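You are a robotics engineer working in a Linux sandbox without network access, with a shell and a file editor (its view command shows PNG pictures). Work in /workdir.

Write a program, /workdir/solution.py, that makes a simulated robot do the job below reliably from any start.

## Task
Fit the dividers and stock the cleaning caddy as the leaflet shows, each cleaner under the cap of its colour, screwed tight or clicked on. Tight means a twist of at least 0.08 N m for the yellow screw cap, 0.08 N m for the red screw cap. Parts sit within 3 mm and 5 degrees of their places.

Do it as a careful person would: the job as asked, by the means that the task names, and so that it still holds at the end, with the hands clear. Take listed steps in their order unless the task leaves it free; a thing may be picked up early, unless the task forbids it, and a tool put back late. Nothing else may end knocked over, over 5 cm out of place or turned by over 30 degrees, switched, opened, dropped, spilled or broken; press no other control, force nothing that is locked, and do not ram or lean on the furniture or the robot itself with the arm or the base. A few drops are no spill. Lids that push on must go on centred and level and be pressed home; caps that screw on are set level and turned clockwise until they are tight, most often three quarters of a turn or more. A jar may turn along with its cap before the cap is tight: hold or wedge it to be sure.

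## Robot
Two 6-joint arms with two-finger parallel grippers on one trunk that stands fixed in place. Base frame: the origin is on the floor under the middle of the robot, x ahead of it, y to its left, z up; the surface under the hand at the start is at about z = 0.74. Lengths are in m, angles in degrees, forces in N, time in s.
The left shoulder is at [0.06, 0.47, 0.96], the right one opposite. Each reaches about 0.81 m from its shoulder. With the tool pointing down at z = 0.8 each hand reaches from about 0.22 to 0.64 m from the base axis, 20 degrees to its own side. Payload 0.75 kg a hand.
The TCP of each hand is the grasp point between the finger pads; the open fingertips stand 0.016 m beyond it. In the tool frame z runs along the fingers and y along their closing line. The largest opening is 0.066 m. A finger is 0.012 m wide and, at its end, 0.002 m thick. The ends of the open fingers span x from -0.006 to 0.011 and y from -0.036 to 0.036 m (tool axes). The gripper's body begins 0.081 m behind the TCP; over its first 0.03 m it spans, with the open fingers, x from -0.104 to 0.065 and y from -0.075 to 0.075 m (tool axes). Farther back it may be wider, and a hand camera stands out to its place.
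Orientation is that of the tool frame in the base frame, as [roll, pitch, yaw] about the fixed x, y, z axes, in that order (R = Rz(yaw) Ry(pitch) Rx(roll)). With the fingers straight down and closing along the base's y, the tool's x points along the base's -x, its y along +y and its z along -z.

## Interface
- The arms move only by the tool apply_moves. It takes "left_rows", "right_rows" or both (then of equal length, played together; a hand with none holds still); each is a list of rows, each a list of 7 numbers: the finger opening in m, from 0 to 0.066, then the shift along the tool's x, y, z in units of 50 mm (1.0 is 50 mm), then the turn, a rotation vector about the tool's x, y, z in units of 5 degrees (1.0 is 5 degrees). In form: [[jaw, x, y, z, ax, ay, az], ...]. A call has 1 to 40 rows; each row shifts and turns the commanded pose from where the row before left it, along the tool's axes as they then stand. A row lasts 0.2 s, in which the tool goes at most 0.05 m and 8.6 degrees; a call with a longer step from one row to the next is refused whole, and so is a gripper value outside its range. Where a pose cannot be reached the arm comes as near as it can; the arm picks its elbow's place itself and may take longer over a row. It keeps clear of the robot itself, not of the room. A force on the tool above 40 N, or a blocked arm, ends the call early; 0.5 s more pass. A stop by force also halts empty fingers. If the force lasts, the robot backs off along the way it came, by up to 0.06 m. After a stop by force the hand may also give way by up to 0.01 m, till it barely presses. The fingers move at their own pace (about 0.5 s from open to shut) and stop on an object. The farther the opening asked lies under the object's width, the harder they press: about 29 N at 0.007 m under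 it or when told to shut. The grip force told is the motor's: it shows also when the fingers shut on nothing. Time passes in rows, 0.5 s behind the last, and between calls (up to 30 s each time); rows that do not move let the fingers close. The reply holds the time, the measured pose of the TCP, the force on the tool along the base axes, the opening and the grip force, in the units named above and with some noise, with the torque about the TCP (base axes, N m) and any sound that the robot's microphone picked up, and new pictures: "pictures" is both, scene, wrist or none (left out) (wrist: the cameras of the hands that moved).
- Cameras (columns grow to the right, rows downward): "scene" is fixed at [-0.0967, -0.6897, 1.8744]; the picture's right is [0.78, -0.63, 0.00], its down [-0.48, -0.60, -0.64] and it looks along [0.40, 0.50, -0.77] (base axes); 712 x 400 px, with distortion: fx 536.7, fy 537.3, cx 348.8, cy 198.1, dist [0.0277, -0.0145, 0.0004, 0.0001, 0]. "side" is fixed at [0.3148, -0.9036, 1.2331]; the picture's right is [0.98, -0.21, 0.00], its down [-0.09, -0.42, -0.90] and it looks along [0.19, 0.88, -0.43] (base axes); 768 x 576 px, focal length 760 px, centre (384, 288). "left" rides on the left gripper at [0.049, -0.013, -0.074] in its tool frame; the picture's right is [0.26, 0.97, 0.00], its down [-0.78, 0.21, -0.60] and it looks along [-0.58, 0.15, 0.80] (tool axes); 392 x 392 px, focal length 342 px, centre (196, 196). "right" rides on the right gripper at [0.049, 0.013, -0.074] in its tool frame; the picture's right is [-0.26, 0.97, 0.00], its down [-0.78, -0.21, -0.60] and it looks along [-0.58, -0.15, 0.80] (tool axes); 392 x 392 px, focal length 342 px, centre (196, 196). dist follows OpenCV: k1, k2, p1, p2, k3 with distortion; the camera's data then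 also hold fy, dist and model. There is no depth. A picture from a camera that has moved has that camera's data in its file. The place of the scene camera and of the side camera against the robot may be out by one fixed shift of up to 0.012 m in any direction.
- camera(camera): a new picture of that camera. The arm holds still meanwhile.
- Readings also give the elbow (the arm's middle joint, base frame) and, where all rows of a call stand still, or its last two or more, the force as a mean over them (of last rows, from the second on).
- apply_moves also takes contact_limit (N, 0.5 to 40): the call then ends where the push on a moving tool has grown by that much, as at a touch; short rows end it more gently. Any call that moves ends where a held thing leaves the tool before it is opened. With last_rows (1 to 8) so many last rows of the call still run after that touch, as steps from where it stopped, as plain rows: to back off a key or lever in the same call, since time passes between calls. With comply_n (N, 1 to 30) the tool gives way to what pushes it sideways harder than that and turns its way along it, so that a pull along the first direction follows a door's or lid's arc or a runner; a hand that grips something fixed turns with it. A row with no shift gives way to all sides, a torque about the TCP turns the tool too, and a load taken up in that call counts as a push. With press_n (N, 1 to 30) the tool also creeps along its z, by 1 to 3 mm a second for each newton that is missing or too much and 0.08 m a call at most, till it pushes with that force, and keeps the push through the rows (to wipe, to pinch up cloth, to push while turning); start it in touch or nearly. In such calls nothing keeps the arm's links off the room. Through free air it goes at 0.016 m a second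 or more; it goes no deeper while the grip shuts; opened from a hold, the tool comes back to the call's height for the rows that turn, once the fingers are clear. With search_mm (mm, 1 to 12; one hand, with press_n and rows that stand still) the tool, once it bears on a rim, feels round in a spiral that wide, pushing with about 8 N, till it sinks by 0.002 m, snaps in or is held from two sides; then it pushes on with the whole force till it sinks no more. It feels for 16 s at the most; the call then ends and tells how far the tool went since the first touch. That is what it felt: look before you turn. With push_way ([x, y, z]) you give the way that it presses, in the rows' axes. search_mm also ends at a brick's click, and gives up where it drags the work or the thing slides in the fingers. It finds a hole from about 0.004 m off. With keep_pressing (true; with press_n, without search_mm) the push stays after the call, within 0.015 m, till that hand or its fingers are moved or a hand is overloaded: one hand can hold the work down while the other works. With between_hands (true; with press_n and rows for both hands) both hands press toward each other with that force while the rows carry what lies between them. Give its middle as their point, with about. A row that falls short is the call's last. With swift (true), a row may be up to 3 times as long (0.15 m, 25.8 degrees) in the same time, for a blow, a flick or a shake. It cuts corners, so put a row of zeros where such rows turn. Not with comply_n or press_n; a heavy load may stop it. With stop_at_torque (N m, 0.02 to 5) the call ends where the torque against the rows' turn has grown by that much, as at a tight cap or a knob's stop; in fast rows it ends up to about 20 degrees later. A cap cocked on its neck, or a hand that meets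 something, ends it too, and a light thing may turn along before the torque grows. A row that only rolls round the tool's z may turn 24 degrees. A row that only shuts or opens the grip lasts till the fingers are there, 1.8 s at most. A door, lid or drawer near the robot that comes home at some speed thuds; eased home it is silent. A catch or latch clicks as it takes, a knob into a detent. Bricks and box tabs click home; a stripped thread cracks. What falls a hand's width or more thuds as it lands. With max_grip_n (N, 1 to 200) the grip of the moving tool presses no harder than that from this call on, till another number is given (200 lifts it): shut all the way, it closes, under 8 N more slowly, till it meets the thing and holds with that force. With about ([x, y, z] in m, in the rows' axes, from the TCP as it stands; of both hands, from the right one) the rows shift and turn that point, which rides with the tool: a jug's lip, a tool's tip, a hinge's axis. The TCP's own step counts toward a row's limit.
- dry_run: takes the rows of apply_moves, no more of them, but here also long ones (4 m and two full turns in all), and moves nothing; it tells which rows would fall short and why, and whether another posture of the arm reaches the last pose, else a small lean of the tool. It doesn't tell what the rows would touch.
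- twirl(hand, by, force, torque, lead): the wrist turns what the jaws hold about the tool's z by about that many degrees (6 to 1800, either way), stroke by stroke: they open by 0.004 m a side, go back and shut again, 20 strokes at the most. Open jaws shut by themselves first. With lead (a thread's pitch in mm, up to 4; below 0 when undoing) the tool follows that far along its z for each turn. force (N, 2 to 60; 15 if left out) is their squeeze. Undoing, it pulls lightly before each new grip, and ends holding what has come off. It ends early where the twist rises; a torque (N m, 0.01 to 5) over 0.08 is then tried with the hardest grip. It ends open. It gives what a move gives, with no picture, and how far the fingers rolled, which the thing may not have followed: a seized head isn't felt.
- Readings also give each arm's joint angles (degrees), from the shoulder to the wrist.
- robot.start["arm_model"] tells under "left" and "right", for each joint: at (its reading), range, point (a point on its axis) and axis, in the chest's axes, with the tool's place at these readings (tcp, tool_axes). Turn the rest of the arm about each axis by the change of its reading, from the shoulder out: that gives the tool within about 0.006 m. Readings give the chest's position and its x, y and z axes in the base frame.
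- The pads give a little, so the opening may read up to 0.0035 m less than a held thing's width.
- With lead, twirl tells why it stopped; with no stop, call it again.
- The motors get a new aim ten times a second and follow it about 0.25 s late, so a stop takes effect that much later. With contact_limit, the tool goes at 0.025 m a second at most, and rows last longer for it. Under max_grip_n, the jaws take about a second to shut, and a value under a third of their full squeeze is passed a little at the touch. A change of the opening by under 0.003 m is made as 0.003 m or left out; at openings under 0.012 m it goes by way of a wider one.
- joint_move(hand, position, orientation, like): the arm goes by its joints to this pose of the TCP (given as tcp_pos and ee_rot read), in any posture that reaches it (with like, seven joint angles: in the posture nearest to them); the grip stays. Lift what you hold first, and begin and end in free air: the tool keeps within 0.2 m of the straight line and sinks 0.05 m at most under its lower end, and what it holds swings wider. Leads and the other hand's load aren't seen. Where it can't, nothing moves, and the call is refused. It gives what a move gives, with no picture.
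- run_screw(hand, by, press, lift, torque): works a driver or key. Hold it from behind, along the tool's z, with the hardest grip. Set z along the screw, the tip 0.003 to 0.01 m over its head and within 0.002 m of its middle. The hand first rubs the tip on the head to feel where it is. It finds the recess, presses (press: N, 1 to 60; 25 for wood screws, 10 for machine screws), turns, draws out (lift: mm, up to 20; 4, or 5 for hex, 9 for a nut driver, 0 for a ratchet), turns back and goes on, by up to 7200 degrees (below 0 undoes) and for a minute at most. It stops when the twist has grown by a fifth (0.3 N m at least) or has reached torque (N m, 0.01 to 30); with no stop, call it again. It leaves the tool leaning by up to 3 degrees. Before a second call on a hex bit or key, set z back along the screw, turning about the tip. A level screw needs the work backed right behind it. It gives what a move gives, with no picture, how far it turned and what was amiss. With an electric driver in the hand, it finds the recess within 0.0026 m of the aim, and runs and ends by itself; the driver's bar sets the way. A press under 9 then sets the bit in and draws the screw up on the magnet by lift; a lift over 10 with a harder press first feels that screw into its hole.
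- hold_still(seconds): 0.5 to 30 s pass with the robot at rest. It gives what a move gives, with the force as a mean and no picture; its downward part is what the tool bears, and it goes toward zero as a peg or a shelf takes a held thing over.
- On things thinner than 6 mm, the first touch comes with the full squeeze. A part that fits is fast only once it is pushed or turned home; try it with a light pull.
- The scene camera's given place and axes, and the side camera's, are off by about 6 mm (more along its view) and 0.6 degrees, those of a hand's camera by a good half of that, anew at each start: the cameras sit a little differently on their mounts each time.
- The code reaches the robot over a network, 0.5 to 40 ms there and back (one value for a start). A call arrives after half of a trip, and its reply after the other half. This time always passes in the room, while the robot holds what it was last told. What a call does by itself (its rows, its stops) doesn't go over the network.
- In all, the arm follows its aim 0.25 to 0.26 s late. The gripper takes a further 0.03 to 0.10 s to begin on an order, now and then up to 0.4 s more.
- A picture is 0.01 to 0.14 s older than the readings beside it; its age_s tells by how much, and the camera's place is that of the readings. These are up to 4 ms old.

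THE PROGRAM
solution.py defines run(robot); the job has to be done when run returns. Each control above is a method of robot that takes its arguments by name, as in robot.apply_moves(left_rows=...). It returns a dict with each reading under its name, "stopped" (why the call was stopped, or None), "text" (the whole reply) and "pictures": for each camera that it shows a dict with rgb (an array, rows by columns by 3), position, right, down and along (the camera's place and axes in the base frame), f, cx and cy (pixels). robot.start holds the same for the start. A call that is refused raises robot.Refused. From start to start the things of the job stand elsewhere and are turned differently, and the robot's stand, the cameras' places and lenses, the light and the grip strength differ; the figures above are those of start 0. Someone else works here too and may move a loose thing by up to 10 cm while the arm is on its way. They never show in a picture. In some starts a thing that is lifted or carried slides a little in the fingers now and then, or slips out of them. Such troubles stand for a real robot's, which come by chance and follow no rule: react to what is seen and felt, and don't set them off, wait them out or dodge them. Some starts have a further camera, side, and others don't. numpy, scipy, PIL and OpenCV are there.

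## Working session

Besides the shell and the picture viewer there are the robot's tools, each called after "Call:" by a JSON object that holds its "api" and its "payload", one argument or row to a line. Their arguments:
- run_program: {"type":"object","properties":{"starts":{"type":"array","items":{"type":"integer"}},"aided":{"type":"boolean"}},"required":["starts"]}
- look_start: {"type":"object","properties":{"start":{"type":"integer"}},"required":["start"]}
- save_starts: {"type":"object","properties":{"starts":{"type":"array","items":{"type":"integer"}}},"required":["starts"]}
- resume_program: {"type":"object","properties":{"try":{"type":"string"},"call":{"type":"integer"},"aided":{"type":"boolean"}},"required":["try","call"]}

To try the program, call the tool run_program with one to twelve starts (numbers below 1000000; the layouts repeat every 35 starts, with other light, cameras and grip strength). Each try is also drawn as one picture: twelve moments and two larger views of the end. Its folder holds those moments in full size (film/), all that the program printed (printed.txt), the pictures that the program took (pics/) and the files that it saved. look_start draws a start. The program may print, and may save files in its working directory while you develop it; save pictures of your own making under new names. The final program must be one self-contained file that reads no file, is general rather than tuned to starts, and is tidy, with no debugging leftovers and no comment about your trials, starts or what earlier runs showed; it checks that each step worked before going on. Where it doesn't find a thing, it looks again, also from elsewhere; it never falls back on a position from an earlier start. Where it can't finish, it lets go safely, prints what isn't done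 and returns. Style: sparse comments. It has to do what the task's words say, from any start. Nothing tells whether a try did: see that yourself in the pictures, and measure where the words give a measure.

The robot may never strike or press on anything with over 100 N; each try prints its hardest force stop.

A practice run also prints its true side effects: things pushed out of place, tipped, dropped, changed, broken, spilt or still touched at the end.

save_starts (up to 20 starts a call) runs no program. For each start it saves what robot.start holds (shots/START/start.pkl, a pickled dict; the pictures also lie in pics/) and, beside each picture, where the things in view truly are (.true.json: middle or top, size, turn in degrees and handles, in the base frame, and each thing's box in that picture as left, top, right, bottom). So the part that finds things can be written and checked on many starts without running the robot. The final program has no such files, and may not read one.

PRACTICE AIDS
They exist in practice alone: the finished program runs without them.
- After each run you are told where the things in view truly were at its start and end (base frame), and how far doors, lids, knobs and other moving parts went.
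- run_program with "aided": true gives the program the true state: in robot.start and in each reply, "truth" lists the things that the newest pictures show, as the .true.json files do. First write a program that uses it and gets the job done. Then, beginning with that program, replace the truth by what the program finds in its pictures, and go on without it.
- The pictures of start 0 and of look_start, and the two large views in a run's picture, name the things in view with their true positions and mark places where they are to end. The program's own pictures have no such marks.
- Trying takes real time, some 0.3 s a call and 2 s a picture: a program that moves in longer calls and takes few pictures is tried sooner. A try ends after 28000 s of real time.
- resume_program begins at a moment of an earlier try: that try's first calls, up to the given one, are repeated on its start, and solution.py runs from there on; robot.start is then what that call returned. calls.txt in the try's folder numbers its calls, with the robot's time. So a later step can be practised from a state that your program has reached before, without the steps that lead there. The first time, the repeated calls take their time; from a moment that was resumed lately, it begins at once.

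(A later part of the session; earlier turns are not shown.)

```bash
cd /workdir && cat src/a_geom.py src/b_things.py src/e_arm.py
```

```text
from collections import namedtuple
from contextlib import suppress
from functools import lru_cache
from itertools import product

import cv2
import numpy as np
from scipy.linalg import block_diag
from scipy.spatial import ConvexHull
from scipy.spatial.transform import Rotation

MM = 0.001
DEG = np.pi / 180
UP = np.array([0.0, 0.0, 1.0])
TABLE = 0.74


def rot(v):
    return cv2.Rodrigues(np.asarray(v, float))[0]


def rotvec(R):
    return Rotation.from_matrix(R).as_rotvec()


def frame(p=(0, 0, 0), R=None):
    T = np.eye(4)
    T[:3, 3] = p
    if R is not None:
        T[:3, :3] = R
    return T


def standing(x, y, z, yaw=0.0):
    return frame((x, y, z), rot(UP * yaw))


def inv(T):
    return frame(-T[:3, :3].T @ T[:3, 3], T[:3, :3].T)


def carry(T, X):
    return np.asarray(X) @ T[:3, :3].T + T[:3, 3]


def nudge(T, d):
    """Shift a pose by d[:3] and turn it about its own origin by d[3:], both in the outer frame."""
    return frame(T[:3, 3] + d[:3], rot(d[3:]) @ T[:3, :3])


def gap(A, B):
    return np.r_[B[:3, 3] - A[:3, 3], rotvec(B[:3, :3] @ A[:3, :3].T)]


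def heading(T):
    return np.arctan2(T[1, 0] - T[0, 1], T[0, 0] + T[1, 1])


def tilt(T):
    return np.arccos(np.clip(abs(T[2, 2]), 0, 1))


def wrap(a, period=2 * np.pi):
    return (a + period / 2) % period - period / 2


def norm(v):
    return float(np.linalg.norm(v))


def ramp(x, lo, hi):
    return np.clip((x - lo) / (hi - lo), 0, 1)


def spread(side, height, lean, yaw):
    """Standard deviations of a pose, from mm and degrees."""
    return np.array([side * MM, side * MM, height * MM, lean * DEG, lean * DEG, yaw * DEG])


def skew(v):
    return np.array([[0, -v[2], v[1]], [v[2], 0, -v[0]], [-v[1], v[0], 0]])


class Solid:
    """A convex piece of a thing: its corners in mm, its paint, and whether its outline is measured."""

    def __init__(self, corners, paint, traced=True):
        self.verts = np.asarray(corners, float) * MM
        self.paint, self.traced = paint, traced
        planes = ConvexHull(self.verts).equations
        self.planes = planes[np.unique(planes.round(6), axis=0, return_index=True)[1]]
        self.centre = (self.verts.min(0) + self.verts.max(0)) / 2
        self.radius = np.linalg.norm(self.verts - self.centre, axis=1).max()

    def distance(self, points):
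        return (points @ self.planes[:, :3].T + self.planes[:, 3]).max(1).min()

    def hit(self, origin, rays):
        t = np.full(len(rays), np.inf)
        to = self.centre - origin
        near = np.flatnonzero(to @ to - (rays @ to) ** 2 < self.radius ** 2)
        if len(near):
            slope = rays[near] @ self.planes[:, :3].T
            slope[slope == 0] = 1e-12
            cross = -(self.planes[:, :3] @ origin + self.planes[:, 3]) / slope
            enter = np.where(slope < 0, cross, -np.inf).max(1)
            leave = np.where(slope > 0, cross, np.inf).min(1)
            ok = (enter < leave) & (enter > 0)
            t[near[ok]] = enter[ok]
        return t


def block(xs, ys, zs):
    return [(x, y, z) for x in xs for y in ys for z in zs]


def lathe(*rings):
    a = np.arange(40) * np.pi / 20
    return np.vstack([np.c_[r * np.cos(a), r * np.sin(a), np.full(40, z)] for r, z in rings])


def rounded(half, radius, z):
    a = np.concatenate([(k + np.linspace(0, 1, 4)) * np.pi / 2 for k in range(4)])
    side = np.repeat([(1, 1), (-1, 1), (-1, -1), (1, -1)], 4, axis=0)
    return np.c_[side * (np.asarray(half) - radius) + radius * np.c_[np.cos(a), np.sin(a)], np.full(16, z)]
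def caddy_shape():
    solids = [Solid(block((-102.6, 102.6), (-67.5, 67.5), (0, 4)), "white", traced=False),
              Solid(block((-44.4, 44.4), (-69.8, -69.5), (15.5, 48.4)), "teal")]
    for s in (1, -1):
        solids += [Solid(block((-105, 105), (s * 66.8, s * 69.5), (0, 62.3)), "white"),
                   Solid(block((s * 102.3, s * 105), (-69.5, 69.5), (0, 62.3)), "white"),
                   Solid(block((s * 105, s * 117.2), (-39.7, 39.7), (58.5, 62)), "white"),
                   Solid(block((s * 96.5, s * 102.6), (-4.5, 4.5), (4, 57)), "white", traced=False)]
        for xs in ((-39, -30), (30, 39)):
            solids.append(Solid(block(xs, (s * 61, s * 67.5), (4, 57)), "white", traced=False))
    return solids


def long_shape():
    teeth = ((-100.8, -36.8), (-32.2, 32.2), (36.8, 100.8))
    return [Solid(block((-100.8, 100.8), (-1.5, 1.5), (0, 27.5)), "teal")] + [
        Solid(block(xs, (-1.5, 1.5), (26, 55.9)), "teal") for xs in teeth]


def short_shape():
    return [Solid(block((-65.4, 65.4), (-1.5, 1.5), (28.3, 55.9)), "teal")] + [
        Solid(block((s * 2.3, s * 65.4), (-1.5, 1.5), (0, 30)), "teal") for s in (1, -1)]


def rack_shape(clips):
    return [Solid(solid.verts / MM + (0, y, 0), "teal") for divider, y in clips.items() for solid in divider.solids]


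def tray_shape():
    """The rim and the clips of the tray that holds the dividers and the caps, about its middle pair of clips."""
    return ([Solid(block((s * 117, s * 125), (-68, 230), (0, 13)), "none") for s in (1, -1)]
            + [Solid(block((-125, 125), ys, (0, 13)), "none") for ys in ((-68, -60), (222, 230))]
            + [Solid(block((s * 34, s * 46), (y - 6, y + 6), (0, 16)), "none") for s in (1, -1) for y in CLIPS])


def bottle_shape(colour):
    body = [rounded(24.6, 2.2, 0), rounded(26.6, 4.2, 2), rounded(26.6, 4.2, 83.8), rounded(23, 1, 87.4)]
    return [Solid(np.vstack(body), colour), Solid(lathe((25, 87.4), (11.7, 101)), colour),
            Solid(lathe((11.7, 101), (11.7, 110.6)), colour), Solid(lathe((10.7, 110.6), (10.7, 110.8)), "metal")]


def can_shape(colour):
    return [Solid(lathe((24.7, 0), (24.7, 101.4), (23.7, 102.4)), colour),
            Solid(lathe((21.2, 102.4), (10.9, 115.4)), "metal"), Solid(lathe((5.2, 115.4), (5.2, 125)), "metal")]


def shaker_shape(colour):
    return [Solid(lathe((26.7, 0), (26.7, 84.1), (25.7, 85.1)), colour),
            Solid(lathe((23.3, 85.1), (23.3, 94), (22.3, 95)), "metal")]


def cap_shape(colour, radius, height):
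    return [Solid(lathe((radius, 0), (radius, height - 0.6), (radius - 0.6, height)), colour)]


@lru_cache(maxsize=None)
def finger_shapes(jaw, traced):
    y = jaw / MM / 2
    tips = [Solid(block((-1.35, 8.28), (s * y, s * (y + 2.63)), (14.9,))
                  + block((-22.7, 20.5), (s * (y + 5.8), s * (y + 28.1)), (-45,)), "dark", traced) for s in (1, -1)]
    return tips + [Solid(block((-25, 25), (s * (y + 5), s * (y + 36)), (-45, -66)), "dark", False) for s in (1, -1)]


GRIPPER = [Solid(block(*spans), "dark", False) for spans in (
    ((-25, 25), (-75, 75), (-115, -78)), ((25, 68), (-25, 25), (-102, -80)),
    ((-115, -25), (-22, 22), (-160, -100)), ((-30, 30), (-35, 35), (-230, -115)))]
ROBOT_STAND = Solid(block((-300, 190), (-700, 700), (600, 823)), "none", False)
KEEP_OUT = Solid(block((-300, 190), (-700, 700), (600, 845)), "none", False)

# the leaflet's plan, seen from the label: colour, kind, column and row, in the order of its steps
STOCK = (("yellow", "bottle", -1, 1), ("blue", "can", 0, 1), ("orange", "can", 1, 1),
         ("green", "shaker", -1, -1), ("purple", "shaker", 0, -1), ("red", "bottle", 1, -1))
CELL = (69 * MM, 34 * MM)
CADDY_FLOOR = 4 * MM
CADDY_RIM = 62 * MM
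TRAY = 4 * MM
CLIPS = (-40, 0, 40)
CLEANER_SHAPES = {"bottle": bottle_shape, "can": can_shape, "shaker": shaker_shape}
CAP_SIZES = {"bottle": (17.5, 19.0), "can": (24.9, 31.8), "shaker": (27.4, 14.9)}
# how high a cap's foot stands on its cleaner when it is laid on, and when it is fast
CAP_RESTS = {"bottle": 104 * MM, "can": 101 * MM, "shaker": 87.3 * MM}
CAP_SEATS = {"bottle": 98.3 * MM, "can": 100 * MM, "shaker": 86.3 * MM}
UPPER, FORE, HAND, CROOK = 0.3, 0.3, 0.1997, 0.06
LOWEST = np.array([-170, -60, 27, -150, 14, -168]) * DEG
HIGHEST = np.array([170, 66, 150, 150, 120, 168]) * DEG
FRICTION = np.array([0.15, 0.9, 0.6, 0.2, 0.3, 0.15]) * DEG
LEVERS = np.array([0.55, 0.55, 0.4, 0.25, 0.25, 0.25])
STIFFNESS = np.array([43, 265, 227, 10.4, 37, 10.4])
ARM_ERRORS = np.r_[np.array([1.5, 1.5, 1.5, 3, 3, 3]) * DEG, spread(4, 4, 0.5, 0.5)]
WOBBLE = spread(1.35, 1.35, 0.27, 0.27)
MOUNT_ERRORS = spread(3, 3, 0.4, 0.4)


def about(axis, angle):
    return rot(np.eye(3)[axis] * angle)


def pointing(yaw, lean=0.0, roll=0.0):
    """Tool axes, fingers down: lean swings them toward yaw, about their closing line; roll swings them leftward."""
    return about(2, yaw) @ about(0, roll) @ about(1, -lean) @ np.diag([-1.0, 1, -1])


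class Arm:
    """One arm: its kinematics, the errors of its readings, and the aim that its motors hold."""

    def __init__(self, belief, name, start):
        self.belief, self.name, self.side = belief, name, 1 if name == "right" else -1
        self.shoulder = np.round(np.add(start["chest position"], start["arm_model"][name]["point"][1]), 3)
        self.errors, self.sag = np.zeros(18), np.zeros(6)
        self.slots = belief.enrol(self, np.r_[ARM_ERRORS, WOBBLE])
        self.read, self.held, self.gripped = self.reading(start), None, 0.0
        self.sense(start)
        self.aim, self.jaw = self.read, self.width
        self.mount = inv(self.read) @ camera_pose(start["pictures"][name])
        self.gains = np.ones(3, np.float32)
        self.camera = Node(belief, name + " camera", pose=self.mount, parent=self, sigmas=MOUNT_ERRORS)
        self.fingers = Node(belief, name + " fingers", pose=np.eye(4), parent=self)

    def reading(self, reply):
        turn = Rotation.from_euler("xyz", reply[self.name + "_ee_rot"], degrees=True)
        return frame(reply[self.name + "_tcp_pos"], turn.as_matrix())

    def sense(self, reply):
        self.q = np.radians(reply[self.name + "_joint angles"])[[0, 1, 3, 4, 5, 6]]
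        self.width, self.force = reply[self.name + "_grip_width"], np.array(reply[self.name + "_contact_force"])
        self.stands_at(self.reading(reply))

    def stands_at(self, read):
        keep = self.likeness(read)
        self.errors[12:] *= keep
        self.belief.fade(self.slots[12:], keep, WOBBLE * np.sqrt(1 - keep ** 2) * (1.4 if self.held else 1))
        self.belief.fade(self.slots[:6], 1, np.full(6, 0.03 * DEG) * np.sqrt(1 - keep ** 2))
        q = self.solve(read)
        self.read, self.q = read, self.q if q is None else q

    def slipped(self):
        return self.held is not None and self.width < max(self.gripped - 4.5 * MM, 0.8 * MM)

    def took(self, pic):
        self.stands_at(pic.given @ inv(self.mount))

    def likeness(self, T):
        d = gap(self.read, T)
        return np.exp(-(norm(d[:3]) + 0.2 * norm(d[3:])) / 0.25)

    def chain(self, q):
        """The tool's pose, and a point and the axis of each joint."""
        s = self.side
        waist = about(2, s * q[0])
        upper = waist @ about(1, q[1])
        fore = upper @ about(1, q[2] - np.pi / 2)
        rolled = fore @ about(0, s * q[3])
        hand = rolled @ about(1, q[4]) @ about(0, s * q[5])
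        elbow = self.shoulder + upper @ (CROOK, 0, UPPER)
        wrist = elbow + FORE * fore[:, 0]
        points = np.array([self.shoulder, self.shoulder, elbow, wrist, wrist, wrist])
        axes = np.array([s * UP, waist[:, 1], waist[:, 1], s * fore[:, 0], rolled[:, 1], s * hand[:, 0]])
        return frame(wrist + HAND * hand[:, 0], hand @ about(1, np.pi / 2)), points, axes

    def solve(self, T):
        w = T[:3, 3] - HAND * T[:3, 2] - self.shoulder
        d, upper, crook = norm(w), np.hypot(CROOK, UPPER), np.arctan2(CROOK, UPPER)
        if not 0.1 < d < upper + FORE:
            return None
        waist = np.arctan2(w[1], w[0])
        shoulder = np.arccos(w[2] / d) - np.arccos((upper ** 2 + d * d - FORE ** 2) / (2 * upper * d)) - crook
        elbow = np.pi - np.arccos((upper ** 2 + FORE ** 2 - d * d) / (2 * upper * FORE)) + crook
        M = (about(2, waist) @ about(1, shoulder + elbow - np.pi / 2)).T @ T[:3, :3] @ about(1, -np.pi / 2)
        return np.array([self.side * waist, shoulder, elbow, self.side * np.arctan2(M[1, 0], -M[2, 0]),
                         np.arccos(np.clip(M[0, 0], -1, 1)), self.side * np.arctan2(M[0, 1], M[0, 2])])

    def stand(self):
        return nudge(frame(self.shoulder), self.errors[6:12]) @ frame(-self.shoulder)

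    def reached(self, q):
        return nudge(self.stand() @ self.chain(q + self.errors[:6])[0], self.errors[12:])

    def where(self):
        return self.reached(self.q)

    def joints(self, T, margin=0.0):
        """The joint readings at which the tool truly is at T, or None if that is out of range."""
        q = self.solve(inv(self.stand()) @ nudge(T, -self.errors[12:] * self.likeness(T)))
        if q is None:
            return None
        q = q - self.errors[:6]
        return q if (q > LOWEST + margin).all() and (q < HIGHEST - margin / 2).all() else None

    def jacobian(self):
        T, points, axes = self.chain(self.q + self.errors[:6])
        J = np.zeros((6, len(self.belief.P)))
        J[:, self.slots] = np.hstack([np.vstack([np.cross(points, axes).T, axes.T]),
                                      lever(np.eye(3), self.shoulder), lever(np.eye(3), T[:3, 3])])
        return J

    def correct(self, change):
        self.errors += change

    def rest(self, q):
        """The middle of the band, about their aim, in which friction lets the joints come to rest."""
        out = np.hypot(*(self.chain(q)[1][3] - self.shoulder)[:2])
        return np.array([0, 1.15 * out, -0.27, 0, 0.17, 0]) * DEG + self.sag

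    def rows(self, path):
        """Rows that lead the joints along a path; the aim runs ahead of them by their friction."""
        rows, last, self.way = [], self.q, np.zeros(6)
        for q in path:
            self.way = np.clip(self.way + (q - last) / (0.1 * DEG), -1, 1)
            aim = self.chain(np.maximum(q - self.rest(q) + self.way * FRICTION, LOWEST - 3 * DEG))[0]
            step = inv(self.aim) @ aim
            shift, turn = step[:3, 3], rotvec(step[:3, :3])
            # the shoulder lags if it has to lift a stretched arm fast
            lifting = (last[1] - q[1]) / np.interp(last[1], (0, 45 * DEG), (4.5 * DEG, 2.3 * DEG))
            parts = int(max(norm(shift) / 0.048, norm(turn) / (8.3 * DEG), lifting)) + 1
            for k in range(parts):
                rows.append([self.jaw, *(rot(-turn * k / parts) @ shift / parts / 0.05), *(turn / parts / (5 * DEG))])
            self.aim, last = aim, q
        return rows

    def give(self, q, point, force):
        """How far each joint's aim has to lead for a point of the tool to push with this force."""
        T, points, axes = self.chain(q)
        return np.cross(axes, carry(T, point) - points) @ force / STIFFNESS

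    def learn(self, before):
        """Follow the band's middle from where the joints came to rest after a free move."""
        aimed = self.solve(self.aim)
        if aimed is not None:
            off = wrap(self.q - aimed) - self.rest(self.q)
            moved = (self.q - before) * np.sign(self.way) > 0.15 * DEG
            beyond = off - np.clip(off, -FRICTION - 0.1 * DEG, FRICTION + 0.1 * DEG)
            change = np.where(moved, 0.3 * (off + np.sign(self.way) * FRICTION - beyond), 0) + beyond
            self.sag = np.clip(self.sag + change, -FRICTION - 0.4 * DEG, FRICTION + 0.4 * DEG)
```

```bash
cd /workdir && cat src/g_body.py src/h_search.py
```

```text
FAST, STEADY, SLOW = 0.04, 0.025, 0.008
OPEN = 0.066


class Trouble(Exception):
    pass


def raised(T, dz):
    return frame(T[:3, 3] + UP * dz, T[:3, :3])


@lru_cache(maxsize=None)
def skin(solid, pitch):
    """Points spread over a solid's surface."""
    corners, points = solid.verts, []
    for a, b, c in corners[ConvexHull(corners).simplices]:
        n = int(max(norm(a - b), norm(b - c), norm(c - a)) / pitch) + 1
        points += [a + (b - a) * i / n + (c - a) * j / n for i in range(n + 1) for j in range(n + 1 - i)]
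    points = np.vstack([corners, points])
    return points[np.unique(np.rint(points / pitch * 1.5), axis=0, return_index=True)[1]]


@lru_cache(maxsize=None)
def hand_skin(jaw, pitch=0.009):
    return np.vstack([skin(s, pitch) for s in finger_shapes(jaw, False)] + [skin(s, 0.02) for s in GRIPPER])


class Body(Scene):
    """Moving and looking."""

    def __init__(self, robot):
        super().__init__(robot.start)
        self.robot, self.heard = robot, ""

    def call(self, control, **arguments):
        try:
            reply = getattr(self.robot, control)(**arguments)
        except self.robot.Refused as refusal:
            raise Trouble(f"{control} was refused: {refusal}")
        self.heard += str(reply.get("heard", ""))
        for arm in self.arms:
            arm.sense(reply)
        return reply

    def snap(self, arm):
        return self.robot.camera(camera=arm.name)["pictures"][arm.name]

    def shoot(self, arm):
        pic = Picture(self.snap(arm), arm.gains)
        arm.took(pic)
        return pic

    def look(self, arm, focus):
        return self.observe(arm, self.shoot(arm), self.known(), focus)

    def bones(self, arm, T):
        """Balls that cover the forearm, the hand and its load: their centres and radii."""
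        q, y = arm.joints(T, -4 * DEG), max(arm.jaw, arm.width) / MM / 2
        points = arm.chain(arm.q if q is None else q)[1]
        balls = np.array([(3, y, 0, 19), (3, -y, 0, 19), (0, y + 17, -40, 28), (0, -y - 17, -40, 28),
                          (0, 45, -90, 42), (0, -45, -90, 42), (42, 0, -90, 30),
                          (-45, 0, -130, 40), (-90, 0, -125, 38), (0, 0, -150, 45)]) * MM
        balls = np.vstack([balls, np.insert(self.load_skin(arm, 0.03), 3, 0.008, axis=1)])
        fore = np.c_[np.linspace(points[2], points[3], 6), np.full(6, 0.05)]
        return np.vstack([np.c_[carry(T, balls[:, :3]), balls[:, 3]], fore])

    def other(self, arm):
        return self.left if arm is self.right else self.right

    def apart(self, arm, T, balls=None):
        other = self.other(arm)
        a, b = self.bones(arm, T), self.bones(other, other.where()) if balls is None else balls
        return (np.linalg.norm(a[:, None, :3] - b[:, :3], axis=2) - a[:, 3:] - b[:, 3]).min()

    def room(self, points, skip):
        """How near the points come to any thing."""
        least = min(0.04, KEEP_OUT.distance(points))
        for thing in self.known() + ([] if self.rack.pose is None else [self.tray]):
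            if thing in skip:
                continue
            near = carry(inv(thing.where()), points)
            near = near[np.linalg.norm(near - thing.middle, axis=1) < thing.radius + least]
            for solid in thing.solids if len(near) else ():
                least = min(least, solid.distance(near))
        return least

    def load_of(self, arm):
        return [thing for thing in self.known() if thing.rides_on(arm)]

    def load_skin(self, arm, pitch):
        poses = {thing: inv(arm.where()) @ thing.where() for thing in self.load_of(arm)}
        points = [carry(T, skin(solid, pitch)) for thing, T in poses.items() for solid in thing.solids]
        return np.vstack([np.zeros((0, 3))] + points)

    def clearance(self, arm, T):
        """Room around the hand and its load in free travel; trays are allowed for by height alone."""
        hand = hand_skin(round(arm.width if arm.held else arm.jaw, 3))
        points = carry(T, np.vstack([hand, self.load_skin(arm, 0.015)]))
        return min(self.room(points, self.load_of(arm)), points[:, 2].min() - TABLE - 0.015)

    @staticmethod
    def route(arm, goals, pace, start=None):
        """A joint path through the goals, along straight lines where the joints allow; None if out of range."""
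        q = arm.q if start is None else start
        path, T = [], arm.reached(q)
        for goal in goals:
            end = arm.joints(goal, -3 * DEG)
            if end is None:
                return None
            rough = arm.side * (end[0] - q[0] - end[5] + q[5])
            change = goal[:3, :3] @ T[:3, :3].T
            turn = rough + wrap(heading(change) - rough)
            rest, shift = rotvec(about(2, -turn) @ change), goal[:3, 3] - T[:3, 3]
            n = int(max(norm(shift), np.hypot(turn, norm(rest)) / 3.5) / pace) + 1
            line = [arm.joints(frame(T[:3, 3] + f * shift, about(2, f * turn) @ rot(f * rest) @ T[:3, :3]), -5 * DEG)
                    for f in np.arange(1, n + 1) / n]
            if any(step is None for step in line) or np.abs(np.diff([q] + line, axis=0)).max() > 25 * DEG:
                line = list(np.linspace(q, end, int(norm((end - q) * LEVERS) / pace) + 2)[1:])
            path, T, q = path + line, goal, end
        return path

    def follow(self, paths, free=True):
        """Lead the arms along their joint paths."""
        before = {arm: arm.q for arm in paths}
        rows = {arm: arm.rows(path) for arm, path in paths.items()}
        count = max(map(len, rows.values()))
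        rows = {arm: np.array(own + [[arm.jaw] + [0] * 6] * (count - len(own))) for arm, own in rows.items()}
        for first in range(0, count, 40):
            part = {arm.name + "_rows": own[first:first + 40].tolist() for arm, own in rows.items()}
            reply = self.call("apply_moves", **part)
            stopped = reply["stopped"] or ("out of reach" if "out of reach" in reply["text"] else None)
            if stopped:
                for arm in paths:
                    arm.aim = arm.read
                raise Trouble(f"stopped on the way: {stopped}")
        for arm in self.arms:
            if arm.slipped():
                raise Trouble(f"the {arm.held.name} has slipped")
        for arm in paths if free else ():
            arm.learn(before[arm])

    def move(self, arm, *goals, pace=STEADY, free=True):
        path = self.route(arm, goals, pace)
        if path is None:
            raise Trouble(f"the {arm.name} hand does not reach that far")
        self.follow({arm: path}, free)

    def settle(self, arm, goal, point=(0, 0, 0), within=MM, tries=4):
        """Come down anew until this point of the tool is at its place; the joints stop a little at random."""
        for k in range(tries):
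            miss = carry(goal, point) - carry(arm.where(), point)
            if norm(miss[:2]) < within * (1 + k / 8) and abs(miss[2]) < 3.5 * MM:
                return
            self.move(arm, self.drawn_in(arm, raised(goal, 0.007)), goal, pace=0.005)

    @staticmethod
    def drawn_in(arm, T):
        """The pose itself if it is in reach, else the nearest such pose toward the shoulder."""
        inward = (arm.shoulder - T[:3, 3]) * (1, 1, 0)
        for step in np.arange(0, 0.16, 0.01):
            near = frame(T[:3, 3] + step * inward / norm(inward), T[:3, :3])
            if arm.joints(near) is not None:
                return near
        return T

    def leaned(self, arm, T, pivot):
        """The pose itself if it is in reach, else the pose tipped about the pivot until it is."""
        axis = about(2, self.bearing(arm, pivot))[:, 1]
        for angle in np.arange(0, 12) * DEG:
            near = frame(pivot, rot(-angle * axis)) @ frame(-pivot) @ T
            if arm.joints(near, -DEG) is not None:
                return near
        return T

    def way_to(self, arm, goal, start=None):
        """A joint path to the goal over everything in between."""
        here, best = arm.reached(arm.q if start is None else start), None
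        pace, margin = (STEADY, 0.028) if arm.held else (FAST, 0.018)  # a load may have slid down in the fingers
        at_ends = min(margin, self.clearance(arm, here) - MM, self.clearance(arm, goal) - MM)

        def wanted(T):
            return margin if min(norm((T - end)[:2, 3]) for end in (here, goal)) > 0.03 else at_ends

        for rise in (None, 0, 0.02, 0.04, 0.07, 0.1, 0.14):
            level = max(here[2, 3], goal[2, 3]) + (rise or 0)
            vias = [self.drawn_in(arm, raised(T, level - T[2, 3])) for T in (here, goal) if level > T[2, 3] + MM]
            path = self.route(arm, ([] if rise is None else vias) + [goal], pace, start)
            if path:
                spare = min(self.clearance(arm, T) - wanted(T) for T in map(arm.reached, path))
                if spare >= 0:
                    return path
                if best is None or spare > best[0] + 2 * MM:
                    best = spare, path
        if best is None:
            raise Trouble(f"the {arm.name} hand has no way to go")
        return best[1]

    def way_past(self, arm, goal):
        """A way to the goal past the other arm, if need be round by the arm's own side; None if there is none."""
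        path = self.way_to(arm, goal)
        if self.brushes(arm, path):
            path = self.way_to(arm, self.home(arm))
            path = path + self.way_to(arm, goal, path[-1])
        return None if self.brushes(arm, path) else path

    def travel(self, arm, goal):
        """Go to the goal, at half speed near the other arm; that one goes home if it is in the way."""
        path, other, eased = self.way_past(arm, goal), self.other(arm), [arm.q]
        if path is None:
            self.follow({other: self.way_to(other, self.home(other))})
        for q in path or self.way_to(arm, goal):
            eased += [(eased[-1] + q) / 2, q] if self.apart(arm, arm.reached(q)) < 0.05 else [q]
        self.follow({arm: eased[1:]})

    def brushes(self, arm, path):
        return min(self.apart(arm, arm.reached(q)) for q in path) < min(0.029, self.apart(arm, arm.where()) - MM)

    def back_off(self, arm, height):
        """Rise after a push or a stop."""
        goal = self.drawn_in(arm, raised(arm.where(), height))
        if arm.joints(goal, -3 * DEG) is None:
            goal = arm.reached(np.clip(arm.q - (0, height / LEVERS[1], 0, 0, 0, 0), LOWEST, HIGHEST))
        self.move(arm, goal, pace=0.015, free=False)
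        self.take_aim(arm)

    def take_aim(self, arm):
        """Give the motors a known aim, where the arm stands."""
        arm.aim = arm.chain(arm.q - arm.rest(arm.q))[0]
        self.call("joint_move", hand=arm.name, position=arm.aim[:3, 3].tolist(),
                  orientation=Rotation.from_matrix(arm.aim[:3, :3]).as_euler("xyz", degrees=True).tolist(),
                  like=np.degrees(np.insert(arm.q, 2, 0)).tolist())

    def jaws(self, arm, opening, **options):
        arm.jaw = float(np.clip(opening, 0, OPEN))
        return self.call("apply_moves", **{arm.name + "_rows": [[arm.jaw, 0, 0, 0, 0, 0, 0]]}, **options)

    @staticmethod
    def vantages(arm, target, yaw, lean, distance, swing):
        """Poses in reach whose camera has the target in the middle, each with its distance from the wish."""
        options = [(abs(turn) + abs(tip) + 90 * abs(scale - 1), turn, tip, scale) for turn, tip, scale in product(
            range(-swing, swing + 1, 15), range(-30, 41, 10), (1, 0.85, 1.15, 1.3, 1.5, 0.7))]
        for cost, turn, tip, scale in sorted(options, key=lambda option: option[0]):
            R = pointing(yaw + turn * DEG, lean + tip * DEG)
            T = frame(target - R @ carry(arm.camera.pose, UP * distance * scale), R)
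            if T[2, 3] > TABLE + 0.08 and arm.joints(T, 6 * DEG) is not None:
                yield cost, T

    def first_clear(self, arm, options, works=(), passes=()):
        """The first pose that has room, clear of where the other hand works and passes, and a way past the former."""
        works, passes = ([self.bones(self.other(arm), T) for T in poses] for poses in (works, passes))
        cut_off = []
        for _, T in options:
            homeward = (self.home(arm) - T)[:3, 3]
            way = [(frame(f * homeward) @ T, balls, 0.032 - 0.03 * f) for f in (0, 0.2, 0.4) for balls in works]
            way += [(T, balls, 0.032) for balls in passes]
            if all(self.apart(arm, P, balls) > least for P, balls, least in way) and self.clearance(arm, T) > 0.03:
                if not works or self.way_past(arm, T):
                    return T
                cut_off.append(T)
                if len(cut_off) == 8:
                    break
        if not cut_off:
            raise Trouble(f"the {arm.name} camera has no place to look from")
        return cut_off[0]

    def vantage(self, arm, target, yaw, lean, distance):
        return self.first_clear(arm, self.vantages(arm, target, yaw, lean, distance, 60))

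    @staticmethod
    def bearing(arm, point):
        return np.arctan2(*(point - arm.shoulder)[1::-1])

    @staticmethod
    def home(arm):
        return frame((0.3, -0.33 * arm.side, 1.0), pointing(arm.side * 25 * DEG))
# views over the table: the point in their middle, and the hand's turn and lean in degrees
SURVEY = {"left": ((0.54, 0.13, 0), (0.47, 0.27, -10), (0.45, 0.08, 15), (0.65, 0.15, -45, 10)),
          "right": ((0.55, -0.38, 0), (0.56, -0.35, 35), (0.52, -0.13, 0), (0.52, -0.1, -35))}


class Search(Body):
    """Finding the things."""

    def __init__(self, robot):
        super().__init__(robot)
        self.label_known = False

    def overview(self, arm, x, y, turn=0, lean=-8):
        target = np.array([x, y, TABLE + 0.03])
        return self.vantage(arm, target, self.bearing(arm, target) + turn * DEG, lean * DEG, 0.38)

    def study(self, arm, pic, wanted):
        if any(divider.pose is None or divider in wanted for divider in self.racked()):
            self.find_rack(arm, pic)
        shares = self.observe(arm, pic, self.known(), self.things)
        missing = [thing for thing in self.loose(self.caps + self.cleaners) if thing.pose is None or thing.doubted]
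        for thing in dict.fromkeys(missing + wanted):
            if shares.get(thing, 0) < GOOD_FIT and self.find(arm, pic, thing):
                shares[thing] = 1.0
        return shares

    def find_rack(self, arm, pic):
        """In their tray's clips the dividers hide each other's borders, so they are first found as one."""
        clips = {divider: y for divider, y in zip(self.dividers, CLIPS) if divider in self.racked()}
        before, self.rack.solids = {divider: divider.pose for divider in clips}, rack_shape(clips)
        for divider in clips:
            divider.pose = None
        found = self.find(arm, pic, self.rack)
        for divider, y in clips.items():
            divider.pose = before[divider]
            if found:
                divider.put(standing(0, y * MM, 0), spread(1.5, 0.5, 0.7, 0.5), self.rack)
                divider.hand_to(None)

    def calibrate(self, arm, shots):
        """The fingers show where the camera sits on the hand; the picture that agrees best with the rest is used."""
        fits = []
        for pic in shots:
            arm.took(pic)
            fits.append(self.fit_fingers(arm, pic))
        fits = [fit for fit in fits if fit[2] and fit[2].share > 0.6]
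        if fits:
            self.belief.fuse(*min(fits, key=lambda a: sum(norm((a[2].step - b[2].step)[:3]) for b in fits)))

    def survey(self):
        """Look over the table. The pictures are gone through twice, as the first pass finds the wrists' errors."""
        shots = {arm: [] for arm in self.arms}
        for arm in self.arms:
            arm.jaw = OPEN
        for k in range(4):
            self.follow({arm: self.way_to(arm, self.overview(arm, *SURVEY[arm.name][k])) for arm in self.arms})
            for arm in self.arms:
                shots[arm].append(self.snap(arm))
        for arm in self.arms:
            arm.gains = white_balance(shots[arm])
            shots[arm] = [Picture(data, arm.gains) for data in shots[arm]]
            self.calibrate(arm, shots[arm])
        prior = self.belief.P.copy()
        for _ in range(2):
            self.belief.P, self.label_known = prior.copy(), False
            for thing in [*self.things, self.rack]:
                thing.pose = None
            for arm in self.arms:
                arm.errors[[0, *range(6, 18)]] = 0
            for k in range(4):
                for arm in self.arms:
                    arm.took(shots[arm][k])
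                for arm in self.arms:
                    self.study(arm, shots[arm][k], [self.caddy] if self.caddy.pose is None else [])
                    self.read_label(arm, shots[arm][k])

    def read_label(self, arm, pic):
        side = self.label_side(arm, pic) if self.caddy.pose is not None and not self.label_known else 0
        if side:
            self.label_known = True
            self.caddy.pose = self.caddy.pose @ standing(0, 0, 0, (side < 0) * np.pi)

    def seek(self, arm, thing):
        """Look for a thing around its last known place, then all over the table."""
        arm = self.other(arm) if arm.held else arm
        spots = [] if thing.pose is None else [(*thing.centre()[:2], turn) for turn in (0, 40, -40)]
        tries = [(arm, spot) for spot in spots + list(SURVEY[arm.name])]
        tries += [(each, (x, -y * each.side, turn)) for each in (arm, self.other(arm))
                  for x, y, turn in product((0.55, 0.33), (0.1, 0.28, 0.45), (-25, 25))]
        for each, spot in tries:
            if each.held:
                continue
            try:
                self.travel(each, self.overview(each, *spot))
            except Trouble:
                continue
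            if self.study(each, self.shoot(each), [thing]).get(thing, 0) > GOOD_FIT:
                return
        raise Trouble(f"the {thing.name} cannot be found")

    def find_label(self):
        arm = self.right
        for k in range(6):
            if self.label_known:
                return
            T = self.caddy.where()
            facing = heading(T) + np.pi / 2
            facing = wrap(facing - self.bearing(arm, T[:3, 3]), np.pi) + self.bearing(arm, T[:3, 3]) + (k % 2) * np.pi
            eye = arm if k < 4 else self.left
            try:
                self.travel(eye, self.vantage(eye, self.caddy.centre(), wrap(facing), 0, 0.28 + 0.04 * (k // 2)))
            except Trouble:
                continue
            pic = self.shoot(eye)
            self.study(eye, pic, [self.caddy])
            self.read_label(eye, pic)
        if not self.label_known:
            raise Trouble("the caddy's label cannot be seen")
```

```bash
cd /workdir && cat src/i_handle.py src/j_place.py
```

```text
PAD = np.array([1.5, 0, 6]) * MM
TIP = np.array([3.5, 0, 14.9]) * MM
SQUEEZE = {"push cap": 14}
GRIP_HEIGHTS = {"bottle": (75, 80), "shaker": (76,), "can": (88,)}
DIVIDER_RISE, STAND_OFF = 0.086, 0.07
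Grip = namedtuple("Grip", "cost tool point width opening")


def gripping(cost, point, R, width, opening, pad=PAD):
    point = np.array(point, float)
    return Grip(cost, frame(point - R @ pad, R), point, width, opening)


class Handling(Search):
    """Choosing grips, and picking things up and letting them go."""

    def __init__(self, robot):
        super().__init__(robot)
        self.failed = []

    def grips(self, arm, thing):
        """Ways to take a thing, as tool poses in the thing's frame."""
        if thing is self.caddy:
            spots, rolls = (0, 12, -12), (0, 5, -5, 10, -10)
            for side, x, yaw, lean, roll in product((1, -1), spots, (0, 180), range(-10, 41, 10), rolls):
                yield gripping(abs(x) + abs(lean) + 5 * abs(roll), np.array([x, side * 68, 49]) * MM,
                               pointing(yaw * DEG, lean * DEG, roll * DEG), 3 * MM, 0.03)
        elif thing.kind == "divider":
            spots = (0, 18, 55, 70, 82) if thing is self.dividers[0] else (18, 32, 45)
            rolls, opening, corner = range(-36, 37, 3), 0.02, thing.half[0] / MM - 9
            if thing.fallen:
                spots, rolls, opening = (*spots, corner), range(-25, 26, 5), 0.028
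            for x, side, yaw, lean, roll in product(spots, (1, -1), (0, 180), range(0, 41, 10), rolls):
                yield gripping(0.12 * x + 25 * (x == corner) + 0.3 * lean + 2 * abs(roll), (side * x * MM, 0, 0.045),
                               pointing(yaw * DEG, lean * DEG, roll * DEG), 3 * MM, opening)
        else:
            piece = self.cap_on(thing) or thing
            base, width = heading(thing.where()), 2 * piece.half[0]
            heights = GRIP_HEIGHTS.get(piece.kind, (max(12, 700 * piece.height),))
            foot = 0 if piece is thing else piece.pose[2, 3]
            yaws = base + np.arange(4) * np.pi / 2 if piece.kind == "bottle" else np.radians(np.arange(-180, 180, 15))
            rolls = (0, 3, -3) if piece in self.cleaners else (0,)
            for height, yaw, lean, roll, slack in product(heights, yaws, range(0, 36, 5), rolls, (18, 9)):
                turn = abs(wrap(yaw - self.bearing(arm, thing.centre()))) / DEG
                regrip = 100 if lean and thing.kind == "screw cap" else 0
                yield gripping(height - heights[0] + lean + regrip + 6 * abs(roll) + 0.2 * turn + 2 * (18 - slack),
                               UP * (foot + height * MM), pointing(yaw - base, lean * DEG, roll * DEG),
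                               width, min(OPEN, width + slack * MM), PAD * UP if piece.kind == "screw cap" else PAD)

    def taking(self, thing, grip):
        """The tool's pose for a grip. A divider's lean is not followed: held so, it would jam in its clips."""
        T = thing.where()
        if thing in self.dividers and tilt(T) < (8 if thing.fallen else 90) * DEG:
            T = standing(*carry(T, grip.point), heading(T)) @ frame(-grip.point)
        return T @ grip.tool

    @staticmethod
    def backed(thing, tool, distance):
        """The tool on its way to a grip: above it, or back along the fingers if the thing may lie aslant."""
        return tool @ frame(-distance * UP) if thing.fallen else raised(tool, distance)

    def hand_room(self, T, jaw, thing):
        points = hand_skin(round(jaw, 3), 0.004 if thing in self.dividers else 0.009)
        return self.room(carry(T, points), [thing, self.cap_on(thing)])

    def squared(self, thing, tool, point):
        """The tool's pose on the thing once the fingers have squeezed it square."""
        across = tool[:3, 1] * (1, 1, 0)
        if thing.kind in ("caddy", "divider", "bottle") and not self.cap_on(thing):
            across = np.rint(across / np.abs(across).max() * 0.7)
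        turn = np.cross(tool[:3, 1], across / norm(across))
        R = rot(turn * np.arcsin(norm(turn)) / max(norm(turn), 1e-9)) @ tool[:3, :3]
        return frame(point - R @ (carry(inv(tool), point) * (1, 0, 1)), R)

    def too_low(self, tool):
        """Whether the hand's body comes near the tray, or near whatever stands beside the tray."""
        points = carry(inv(self.rack.pose) @ tool, np.vstack([solid.verts for solid in GRIPPER]))
        return (points[:, 2] < np.where((np.abs(points[:, :2]) < 0.135).all(1), 0.025, 0.075)).any()

    def placings(self, arm, thing, grip, places, rise, spare):
        """The places at which a grip has room and reach, each as (cost, grip, place)."""
        options, held = [], self.squared(thing, grip.tool, grip.point)
        for extra, place in places:
            tool = place @ held
            if arm.joints(tool, 4 * DEG) is not None and arm.joints(raised(tool, rise), 2 * DEG) is not None:
                tool = raised(tool, 0.022 if thing.fallen else 0.006 if thing.kind == "divider" else 0)
                room = min(spare, self.hand_room(tool, min(OPEN, grip.width + 0.01), thing))
                if room > MM:
                    options.append((grip.cost + extra + 4 * max(0, 7 - room / MM), grip, place))
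        return options

    def easiest(self, arm, thing, grips, places, lift, rise):
        """The easiest grip that has room and reach where the thing stands, and at one of its places if it has any."""
        options = []
        for tool in self.failed:
            grips = [grip._replace(cost=grip.cost + 30 * (tool[:3, 0] @ grip.tool[:3, 0] > 0.75)) for grip in grips]
        for grip in sorted(grips, key=lambda grip: grip.cost):
            if options and grip.cost > min(option[0] for option in options):
                break
            tool = self.taking(thing, grip)
            if arm.joints(tool, 3 * DEG) is None or arm.joints(raised(tool, lift)) is None:
                continue
            openings = np.linspace(grip.opening, grip.width, 3 if thing in self.dividers else 1)
            spare = min(self.hand_room(tool, opening, thing) for opening in openings)
            if spare > MM and not (thing.fallen and self.too_low(tool)):
                options += self.placings(arm, thing, grip, places, rise, spare) if places else [(grip.cost, grip, None)]
        return min(options, key=lambda option: option[0])[1:] if options else None

    def choose(self, arm, thing, places, lift, rise):
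        choice = self.easiest(arm, thing, self.grips(arm, thing), places, lift, rise)
        if choice is None:
            raise Trouble(f"no grip on the {thing.name} is in reach")
        return choice

    def reach_for(self, arm, thing, grip):
        """Look at a thing from close by and bring the open fingers down around it."""
        hover = STAND_OFF if thing.fallen else max(thing.height - grip.point[2], 0.008) + 0.03
        arm.jaw = OPEN
        self.travel(arm, self.drawn_in(arm, self.backed(thing, self.taking(thing, grip), hover)))
        thing.loosen(spread(2, 0.2, 1.5 if thing.kind == "divider" else 0, 1))
        pic = self.shoot(arm)
        shares = self.observe(arm, pic, self.known(), [thing])
        seen = max(shares.get(thing, 0), shares.get(self.cap_on(thing), 0)) > GOOD_FIT
        if len(self.failed) > 1 or thing.fallen:  # in poor light, or among its like, its paint has to do
            seen = seen or self.filled(arm.camera.where(), pic, thing, thing.where())[1] > 0.7
        self.failed.append(grip.tool)
        if not seen:
            raise Trouble(f"the {thing.name} is not where it was")
        arm.jaw = grip.opening
        tool = self.leaned(arm, self.taking(thing, grip), carry(thing.where(), grip.point))
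        self.move(arm, self.drawn_in(arm, self.backed(thing, tool, hover - 0.014)), pace=SLOW)
        self.move(arm, tool, pace=SLOW)
        if arm.where()[2, 3] > tool[2, 3] + (0.004 if arm.force[2] > 15 else 0.009):
            raise Trouble(f"the fingers do not come down around the {thing.name}")
        self.settle(arm, tool, within=2.5 * MM, tries=0 if thing.parent in self.arms else 2)
        self.failed.pop()
        return tool

    def grasp(self, arm, thing, grip):
        tool = self.reach_for(arm, thing, grip)
        if thing.kind == "divider":  # tip it about its foot, or it would lever its tray along
            arm.jaw, foot = 0.009, carry(inv(tool) @ thing.where(), grip.point * (1, 1, 0.2))
            self.move(arm, tool @ frame((0, foot[1], 0)), pace=SLOW)
        self.jaws(arm, 0, max_grip_n=SQUEEZE.get((self.cap_on(thing) or thing).kind, 200))
        if not grip.width - 5 * MM < arm.width < grip.width + 6 * MM or arm.width < MM:
            raise Trouble(f"the fingers missed the {thing.name}")
        thing.origin = thing.where()
        thing.hand_to(arm)
        thing.pose = inv(self.squared(thing, inv(thing.pose), grip.point))
        arm.held, arm.gripped = thing, min(arm.width, grip.width)
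        thing.slide(1, spread(1.5, 1.5, 0.1 if self.cap_on(thing) else 0.6 if thing in self.cleaners else 2, 1.5))

    def pick(self, arm, thing, grip, lift):
        on_tray = thing.parent is None
        self.grasp(arm, thing, grip)
        for other in self.loose(self.things) if on_tray else ():  # the tray may have shifted
            if other is not self.caddy and (other in self.cleaners) == (thing in self.cleaners):
                other.loosen(spread(6, 0, 0, 2) if thing.kind == "divider" else spread(1, 0, 0, 0.3))
        lifted = self.drawn_in(arm, raised(arm.where(), lift))
        self.move(arm, lifted, pace=0.015)
        if thing in self.dividers and arm.where()[2, 3] < lifted[2, 3] - 0.014:
            self.failed.append(grip.tool)
            self.lower_back(arm)
            raise Trouble(f"the {thing.name} sticks")

    def holding(self, arm, pose):
        """The tool's pose that puts its load at this pose."""
        return self.leaned(arm, pose @ inv(arm.held.pose), pose[:3, 3])

    def release(self, arm, parent):
        thing, arm.held = arm.held, None
        thing.hand_to(parent)
        self.jaws(arm, arm.width + 0.011)
        return thing

    def let_go(self, arm, parent, height=0.05):
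        self.release(arm, parent)
        self.move(arm, self.drawn_in(arm, raised(arm.where(), height)), pace=0.015)
        self.jaws(arm, OPEN)

    @staticmethod
    def stand(thing, z, sigmas):
        thing.put(standing(*thing.pose[:2, 3], z, heading(thing.pose)), sigmas, thing.parent)

    def put_back(self, arm):
        self.travel(arm, self.holding(arm, raised(arm.held.origin, 0.02)))
        self.look(arm, [arm.held])
        self.lower_back(arm)

    def lower_back(self, arm):
        thing = arm.held
        self.move(arm, self.holding(arm, thing.origin), pace=0.005, free=False)
        self.let_go(arm, None)
        thing.put(thing.origin, spread(4, 1, 0.5, 4))

    def press(self, arm, point, forces, sound):
        """Push straight down with the fingertips, harder from one force to the next until the sound is heard."""
        options = []
        for turn in range(-90, 91, 30):
            R = pointing(self.bearing(arm, point) + turn * DEG)
            tool = self.leaned(arm, frame(point - R @ TIP, R), point)
            if arm.joints(tool, -DEG) is not None:
                room = min(0.015, self.hand_room(raised(tool, 0.02), 0.012, None), self.apart(arm, tool) / 2)
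                options.append((room - abs(turn) * 2e-5, tool))
        if not options:
            raise Trouble(f"the {arm.name} hand does not reach that far")
        tool, arm.jaw = max(options, key=lambda option: option[0])[1], 0.012
        self.travel(arm, self.drawn_in(arm, raised(tool, 0.02)))
        self.move(arm, raised(tool, 0.005), pace=0.005)
        self.settle(arm, raised(tool, 0.005), TIP, 1.5 * MM)
        q = arm.joints(tool, -3 * DEG)
        give, reached = arm.give(q, TIP, -UP), 0
        for force in forces:
            self.follow({arm: [q + f * give for f in [*np.linspace(reached, force, 6), force, force]]}, free=False)
            print('     pressed',force,gap(tool,arm.where())/U)  # dbg
            reached = force
            if sound in self.heard:
                break
        way_up = [arm.joints(self.drawn_in(arm, raised(tool, dz)), -5 * DEG) for dz in (0.01, 0.02, 0.035)]
        self.follow({arm: [q + f * give for f in np.linspace(reached, 0, 6)] + way_up}, free=False)
        self.jaws(arm, OPEN)

    def slide_tray(self, shift):
        """Slide the tray of dividers and caps, with the fingers astride its nearest divider."""
        arm, handle, load = self.left, self.dividers[2], self.loose(self.dividers + self.caps)
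        grip, _ = self.choose(arm, handle, [], 0.03, 0.03)
        tool = frame(shift + 0.006 * shift / norm(shift)) @ self.reach_for(arm, handle, grip)
        arm.jaw = 0.012
        self.move(arm, self.leaned(arm, tool, tool[:3, 3]), pace=0.005, free=False)
        self.rack.pose = frame(shift) @ self.rack.pose
        for thing in load:
            thing.doubted = True
            if thing in self.dividers:
                thing.put(frame(shift) @ thing.pose, spread(6, 1, 2, 4))
        self.jaws(arm, 0.026)
        self.back_off(arm, 0.05)
        for thing in load:
            if thing.doubted and not thing.fallen:
                self.seek(arm, thing)
class Placing(Handling):
    """One hand brings a part to its seat while the other one watches."""

    def __init__(self, robot):
        super().__init__(robot)
        self.sides = []

    def host(self, part):
        return self.cleaners[self.caps.index(part)] if part in self.caps else self.caddy

    def seats(self, part):
        """The poses that a part may take on its host, each with a cost."""
        if part is self.dividers[0]:
            return [(0, standing(0, 0, CADDY_FLOOR, yaw)) for yaw in (0, np.pi)]
        if part in self.dividers:
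            side = 1 if part is self.dividers[1] else -1
            return [(0, standing(side * CELL[0] / 2, 0, CADDY_FLOOR, yaw)) for yaw in (np.pi / 2, -np.pi / 2)]
        yaw = heading(part.where()) - heading(self.host(part).where())
        if part in self.caps:
            return [(0.05 * abs(turn), standing(0, 0, CAP_SEATS[self.host(part).kind], yaw + turn * DEG))
                    for turn in range(-90, 91, 15)]
        _, _, column, row = STOCK[self.cleaners.index(part)]
        if part.kind == "bottle":
            yaw -= wrap(yaw, np.pi / 2)
        return [(100 * abs(turn), standing(column * CELL[0], row * CELL[1], CADDY_FLOOR, yaw + turn * np.pi / 2))
                for turn in (0, 1, -1)]

    def places(self, part):
        return [(cost, self.host(part).where() @ seat) for cost, seat in self.seats(part)]

    def seated(self, divider):
        """Its ends are hidden by the walls, which also hold them: what counts is its height and its face."""
        offs = [gap(np.eye(4), inv(place) @ divider.where()) for _, place in self.places(divider)]
        return divider.parent not in self.arms and any(
            abs(off[0]) < 0.012 and abs(off[1]) < 4.5 * MM and off[2] < 4 * MM and norm(off[3:]) < 5 * DEG
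            for off in offs)

    def off(self, part, seat):
        return gap(self.host(part).where() @ seat, part.where())

    def over(self, arm, height):
        """The tool's pose that holds its load this high over its seat."""
        return self.holding(arm, self.host(arm.held).where() @ raised(arm.held.seat, height))

    @staticmethod
    def sight(origin, points, screens):
        distance, pieces = np.linalg.norm(points - origin, axis=1), []
        for solids, T in screens:
            T = frame(-origin) @ T
            pieces += [(None, solid, T) for solid in solids]
        return (cast(pieces, (points - origin) / distance[:, None])[1] > distance).mean()

    def post(self, worker, part, target, works, passes=()):
        """Send the free hand to where its camera has a good sight of the other one's work, from a fresh side."""
        eye, tool = self.other(worker), works[0]
        shift = tool @ inv(worker.where())
        watched = {thing: shift @ thing.where() for thing in self.load_of(worker)} or {part: part.where()}
        if part in self.caps:
            watched[self.host(part)] = self.host(part).where()
        points = np.vstack([carry(T, skin(solid, 0.015)) for thing, T in watched.items() for solid in thing.solids])
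        points = points[points[:, 2] > points[:, 2].max() - 0.045]
        points = points[::1 + len(points) // 80]
        walls = MM * np.array(block((-104, 0, 104), (-69, 69), (0, 62)))
        walls = carry(watched.get(self.caddy, self.caddy.where()), walls)
        screens = [(finger_shapes(round(worker.width, 4), False) + GRIPPER, tool), ([ROBOT_STAND], np.eye(4))]
        near = [(thing.solids, thing.where()) for thing in self.known()
                if thing not in watched and norm(thing.centre() - target) < 0.16]
        options = []
        for cost, T in self.vantages(eye, target, self.bearing(eye, target), 12 * DEG, 0.25, 90):
            lens = carry(T, eye.camera.pose[:3, 3])
            side = (lens - target) / norm(lens - target)
            stale = max([ramp(side @ used, 0.7, 0.95) for used in self.sides[-2:]], default=0)
            edge_on = max(0, 0.5 - abs(watched[part][:3, 1] @ side)) if part in self.dividers else 0
            flat = max(0, (0.35 if part in self.caps else 0.55) - side[2])
            seen = self.sight(lens, points, screens + near) + 0.6 * self.sight(lens, walls, screens)
            remote = 2 * max(0, norm(lens - target) - 0.25) + 0.4 * ramp(lens[0], 0.19, 0.04)
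            options.append((0.0015 * cost + 0.4 * stale + edge_on + 1.5 * flat + remote - seen, T))
        eye.jaw = OPEN
        self.travel(eye, self.first_clear(eye, sorted(options, key=lambda option: option[0]), works, passes))
        side = eye.camera.where()[:3, 3] - target
        self.sides.append(side / norm(side))
        print('   post az %.0f dip %.0f dist %.2f'%(np.arctan2(side[1],side[0])/DEG,np.arcsin(self.sides[-1][2])/DEG,norm(side)))  # dbg

    def watch(self, part):
        """Both cameras look at a part and its host; a host that is out of their sight is trusted."""
        host = self.host(part)
        arms = self.arms[::-1] if part.parent in self.cleaners else self.arms  # a cap's height shows best from aside
        seen = [self.look(arm, [self.caddy, host, part]) for arm in arms]
        found = {thing for shares in seen for thing, share in shares.items()
                 if share > (FAIR_FIT if thing.parent in self.arms else GOOD_FIT)}
        found |= {thing.parent for thing in found - {part}}
        for thing in (host, part):
            if thing not in found and (thing is part or any(thing in shares for shares in seen)):
                raise Trouble(f"the {thing.name} is not seen where it should be")

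    def take(self, arm, part, lift, rise):
        """Pick a part up, unless it is in the hand already, by a grip that also suits its seat."""
        if arm.held is None:
            grip, place = self.choose(arm, part, self.places(part), lift, rise)
            print('grip',part.name,grip.point/MM,'cost %.0f'%grip.cost,Rotation.from_matrix((part.where()@grip.tool)[:3,:3]).as_euler('xyz',degrees=True))  # dbg
            part.seat = inv(self.host(part).where()) @ place
            self.pick(arm, part, grip, lift)

    def bring(self, arm, rise, sweep=()):
        part, tool = arm.held, self.over(arm, 0)
        target = carry(self.host(part).where() @ part.seat, UP * (0 if part in self.caps else 0.06))
        self.approach(arm, self.over(arm, rise), part, target, [tool, raised(tool, rise), *sweep])

    def approach(self, arm, goal, part, target, works):
        self.post(arm, part, target, works, [arm.reached(q) for q in self.way_to(arm, goal)])
        self.travel(arm, goal)

    def line_up(self, arm, height, within):
        """Look and correct until the load hangs this high over its seat."""
        part, aim = arm.held, height
        for k in range(5):
            self.watch(part)
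            off = self.off(part, raised(part.seat, height))
            print('   off',off/U)  # dbg
            if off[2] < 5 * MM and norm(off[:2]) < within * (1 + k / 5) and norm(off[3:]) < (1.5 + k) * DEG:
                return
            if k and off[2] < -3 * MM:  # it may be dragging
                aim += 3 * MM
            self.move(arm, self.over(arm, aim), pace=SLOW)
            self.settle(arm, self.over(arm, aim), part.pose[:3, 3], within, 2)
        raise Trouble(f"the {part.name} does not come over its place")

    def set_down(self, arm):
        cleaner = arm.held
        for k in range(4):
            if k:
                self.move(arm, self.over(arm, 0.007), pace=0.004)
                cleaner.slide(1, spread(0.6, 1, 0.1 if self.cap_on(cleaner) else 0.4, 0.3))
            self.line_up(arm, 0.007, 3 * MM)
            self.move(arm, self.over(arm, 0.5 * MM), pace=0.004, free=False)
            print('   down',self.off(cleaner,cleaner.seat)/U)  # dbg
            if norm(self.off(cleaner, cleaner.seat)[:2]) < (1.3 + 0.25 * k) * MM:
                break
        self.caddy.loosen(spread(1, 0, 0, 0.5))
        self.let_go(arm, self.caddy, 0.06)
        self.stand(cleaner, CADDY_FLOOR, spread(2, 0.3, 0.2, 3))
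        self.watch(cleaner)
```

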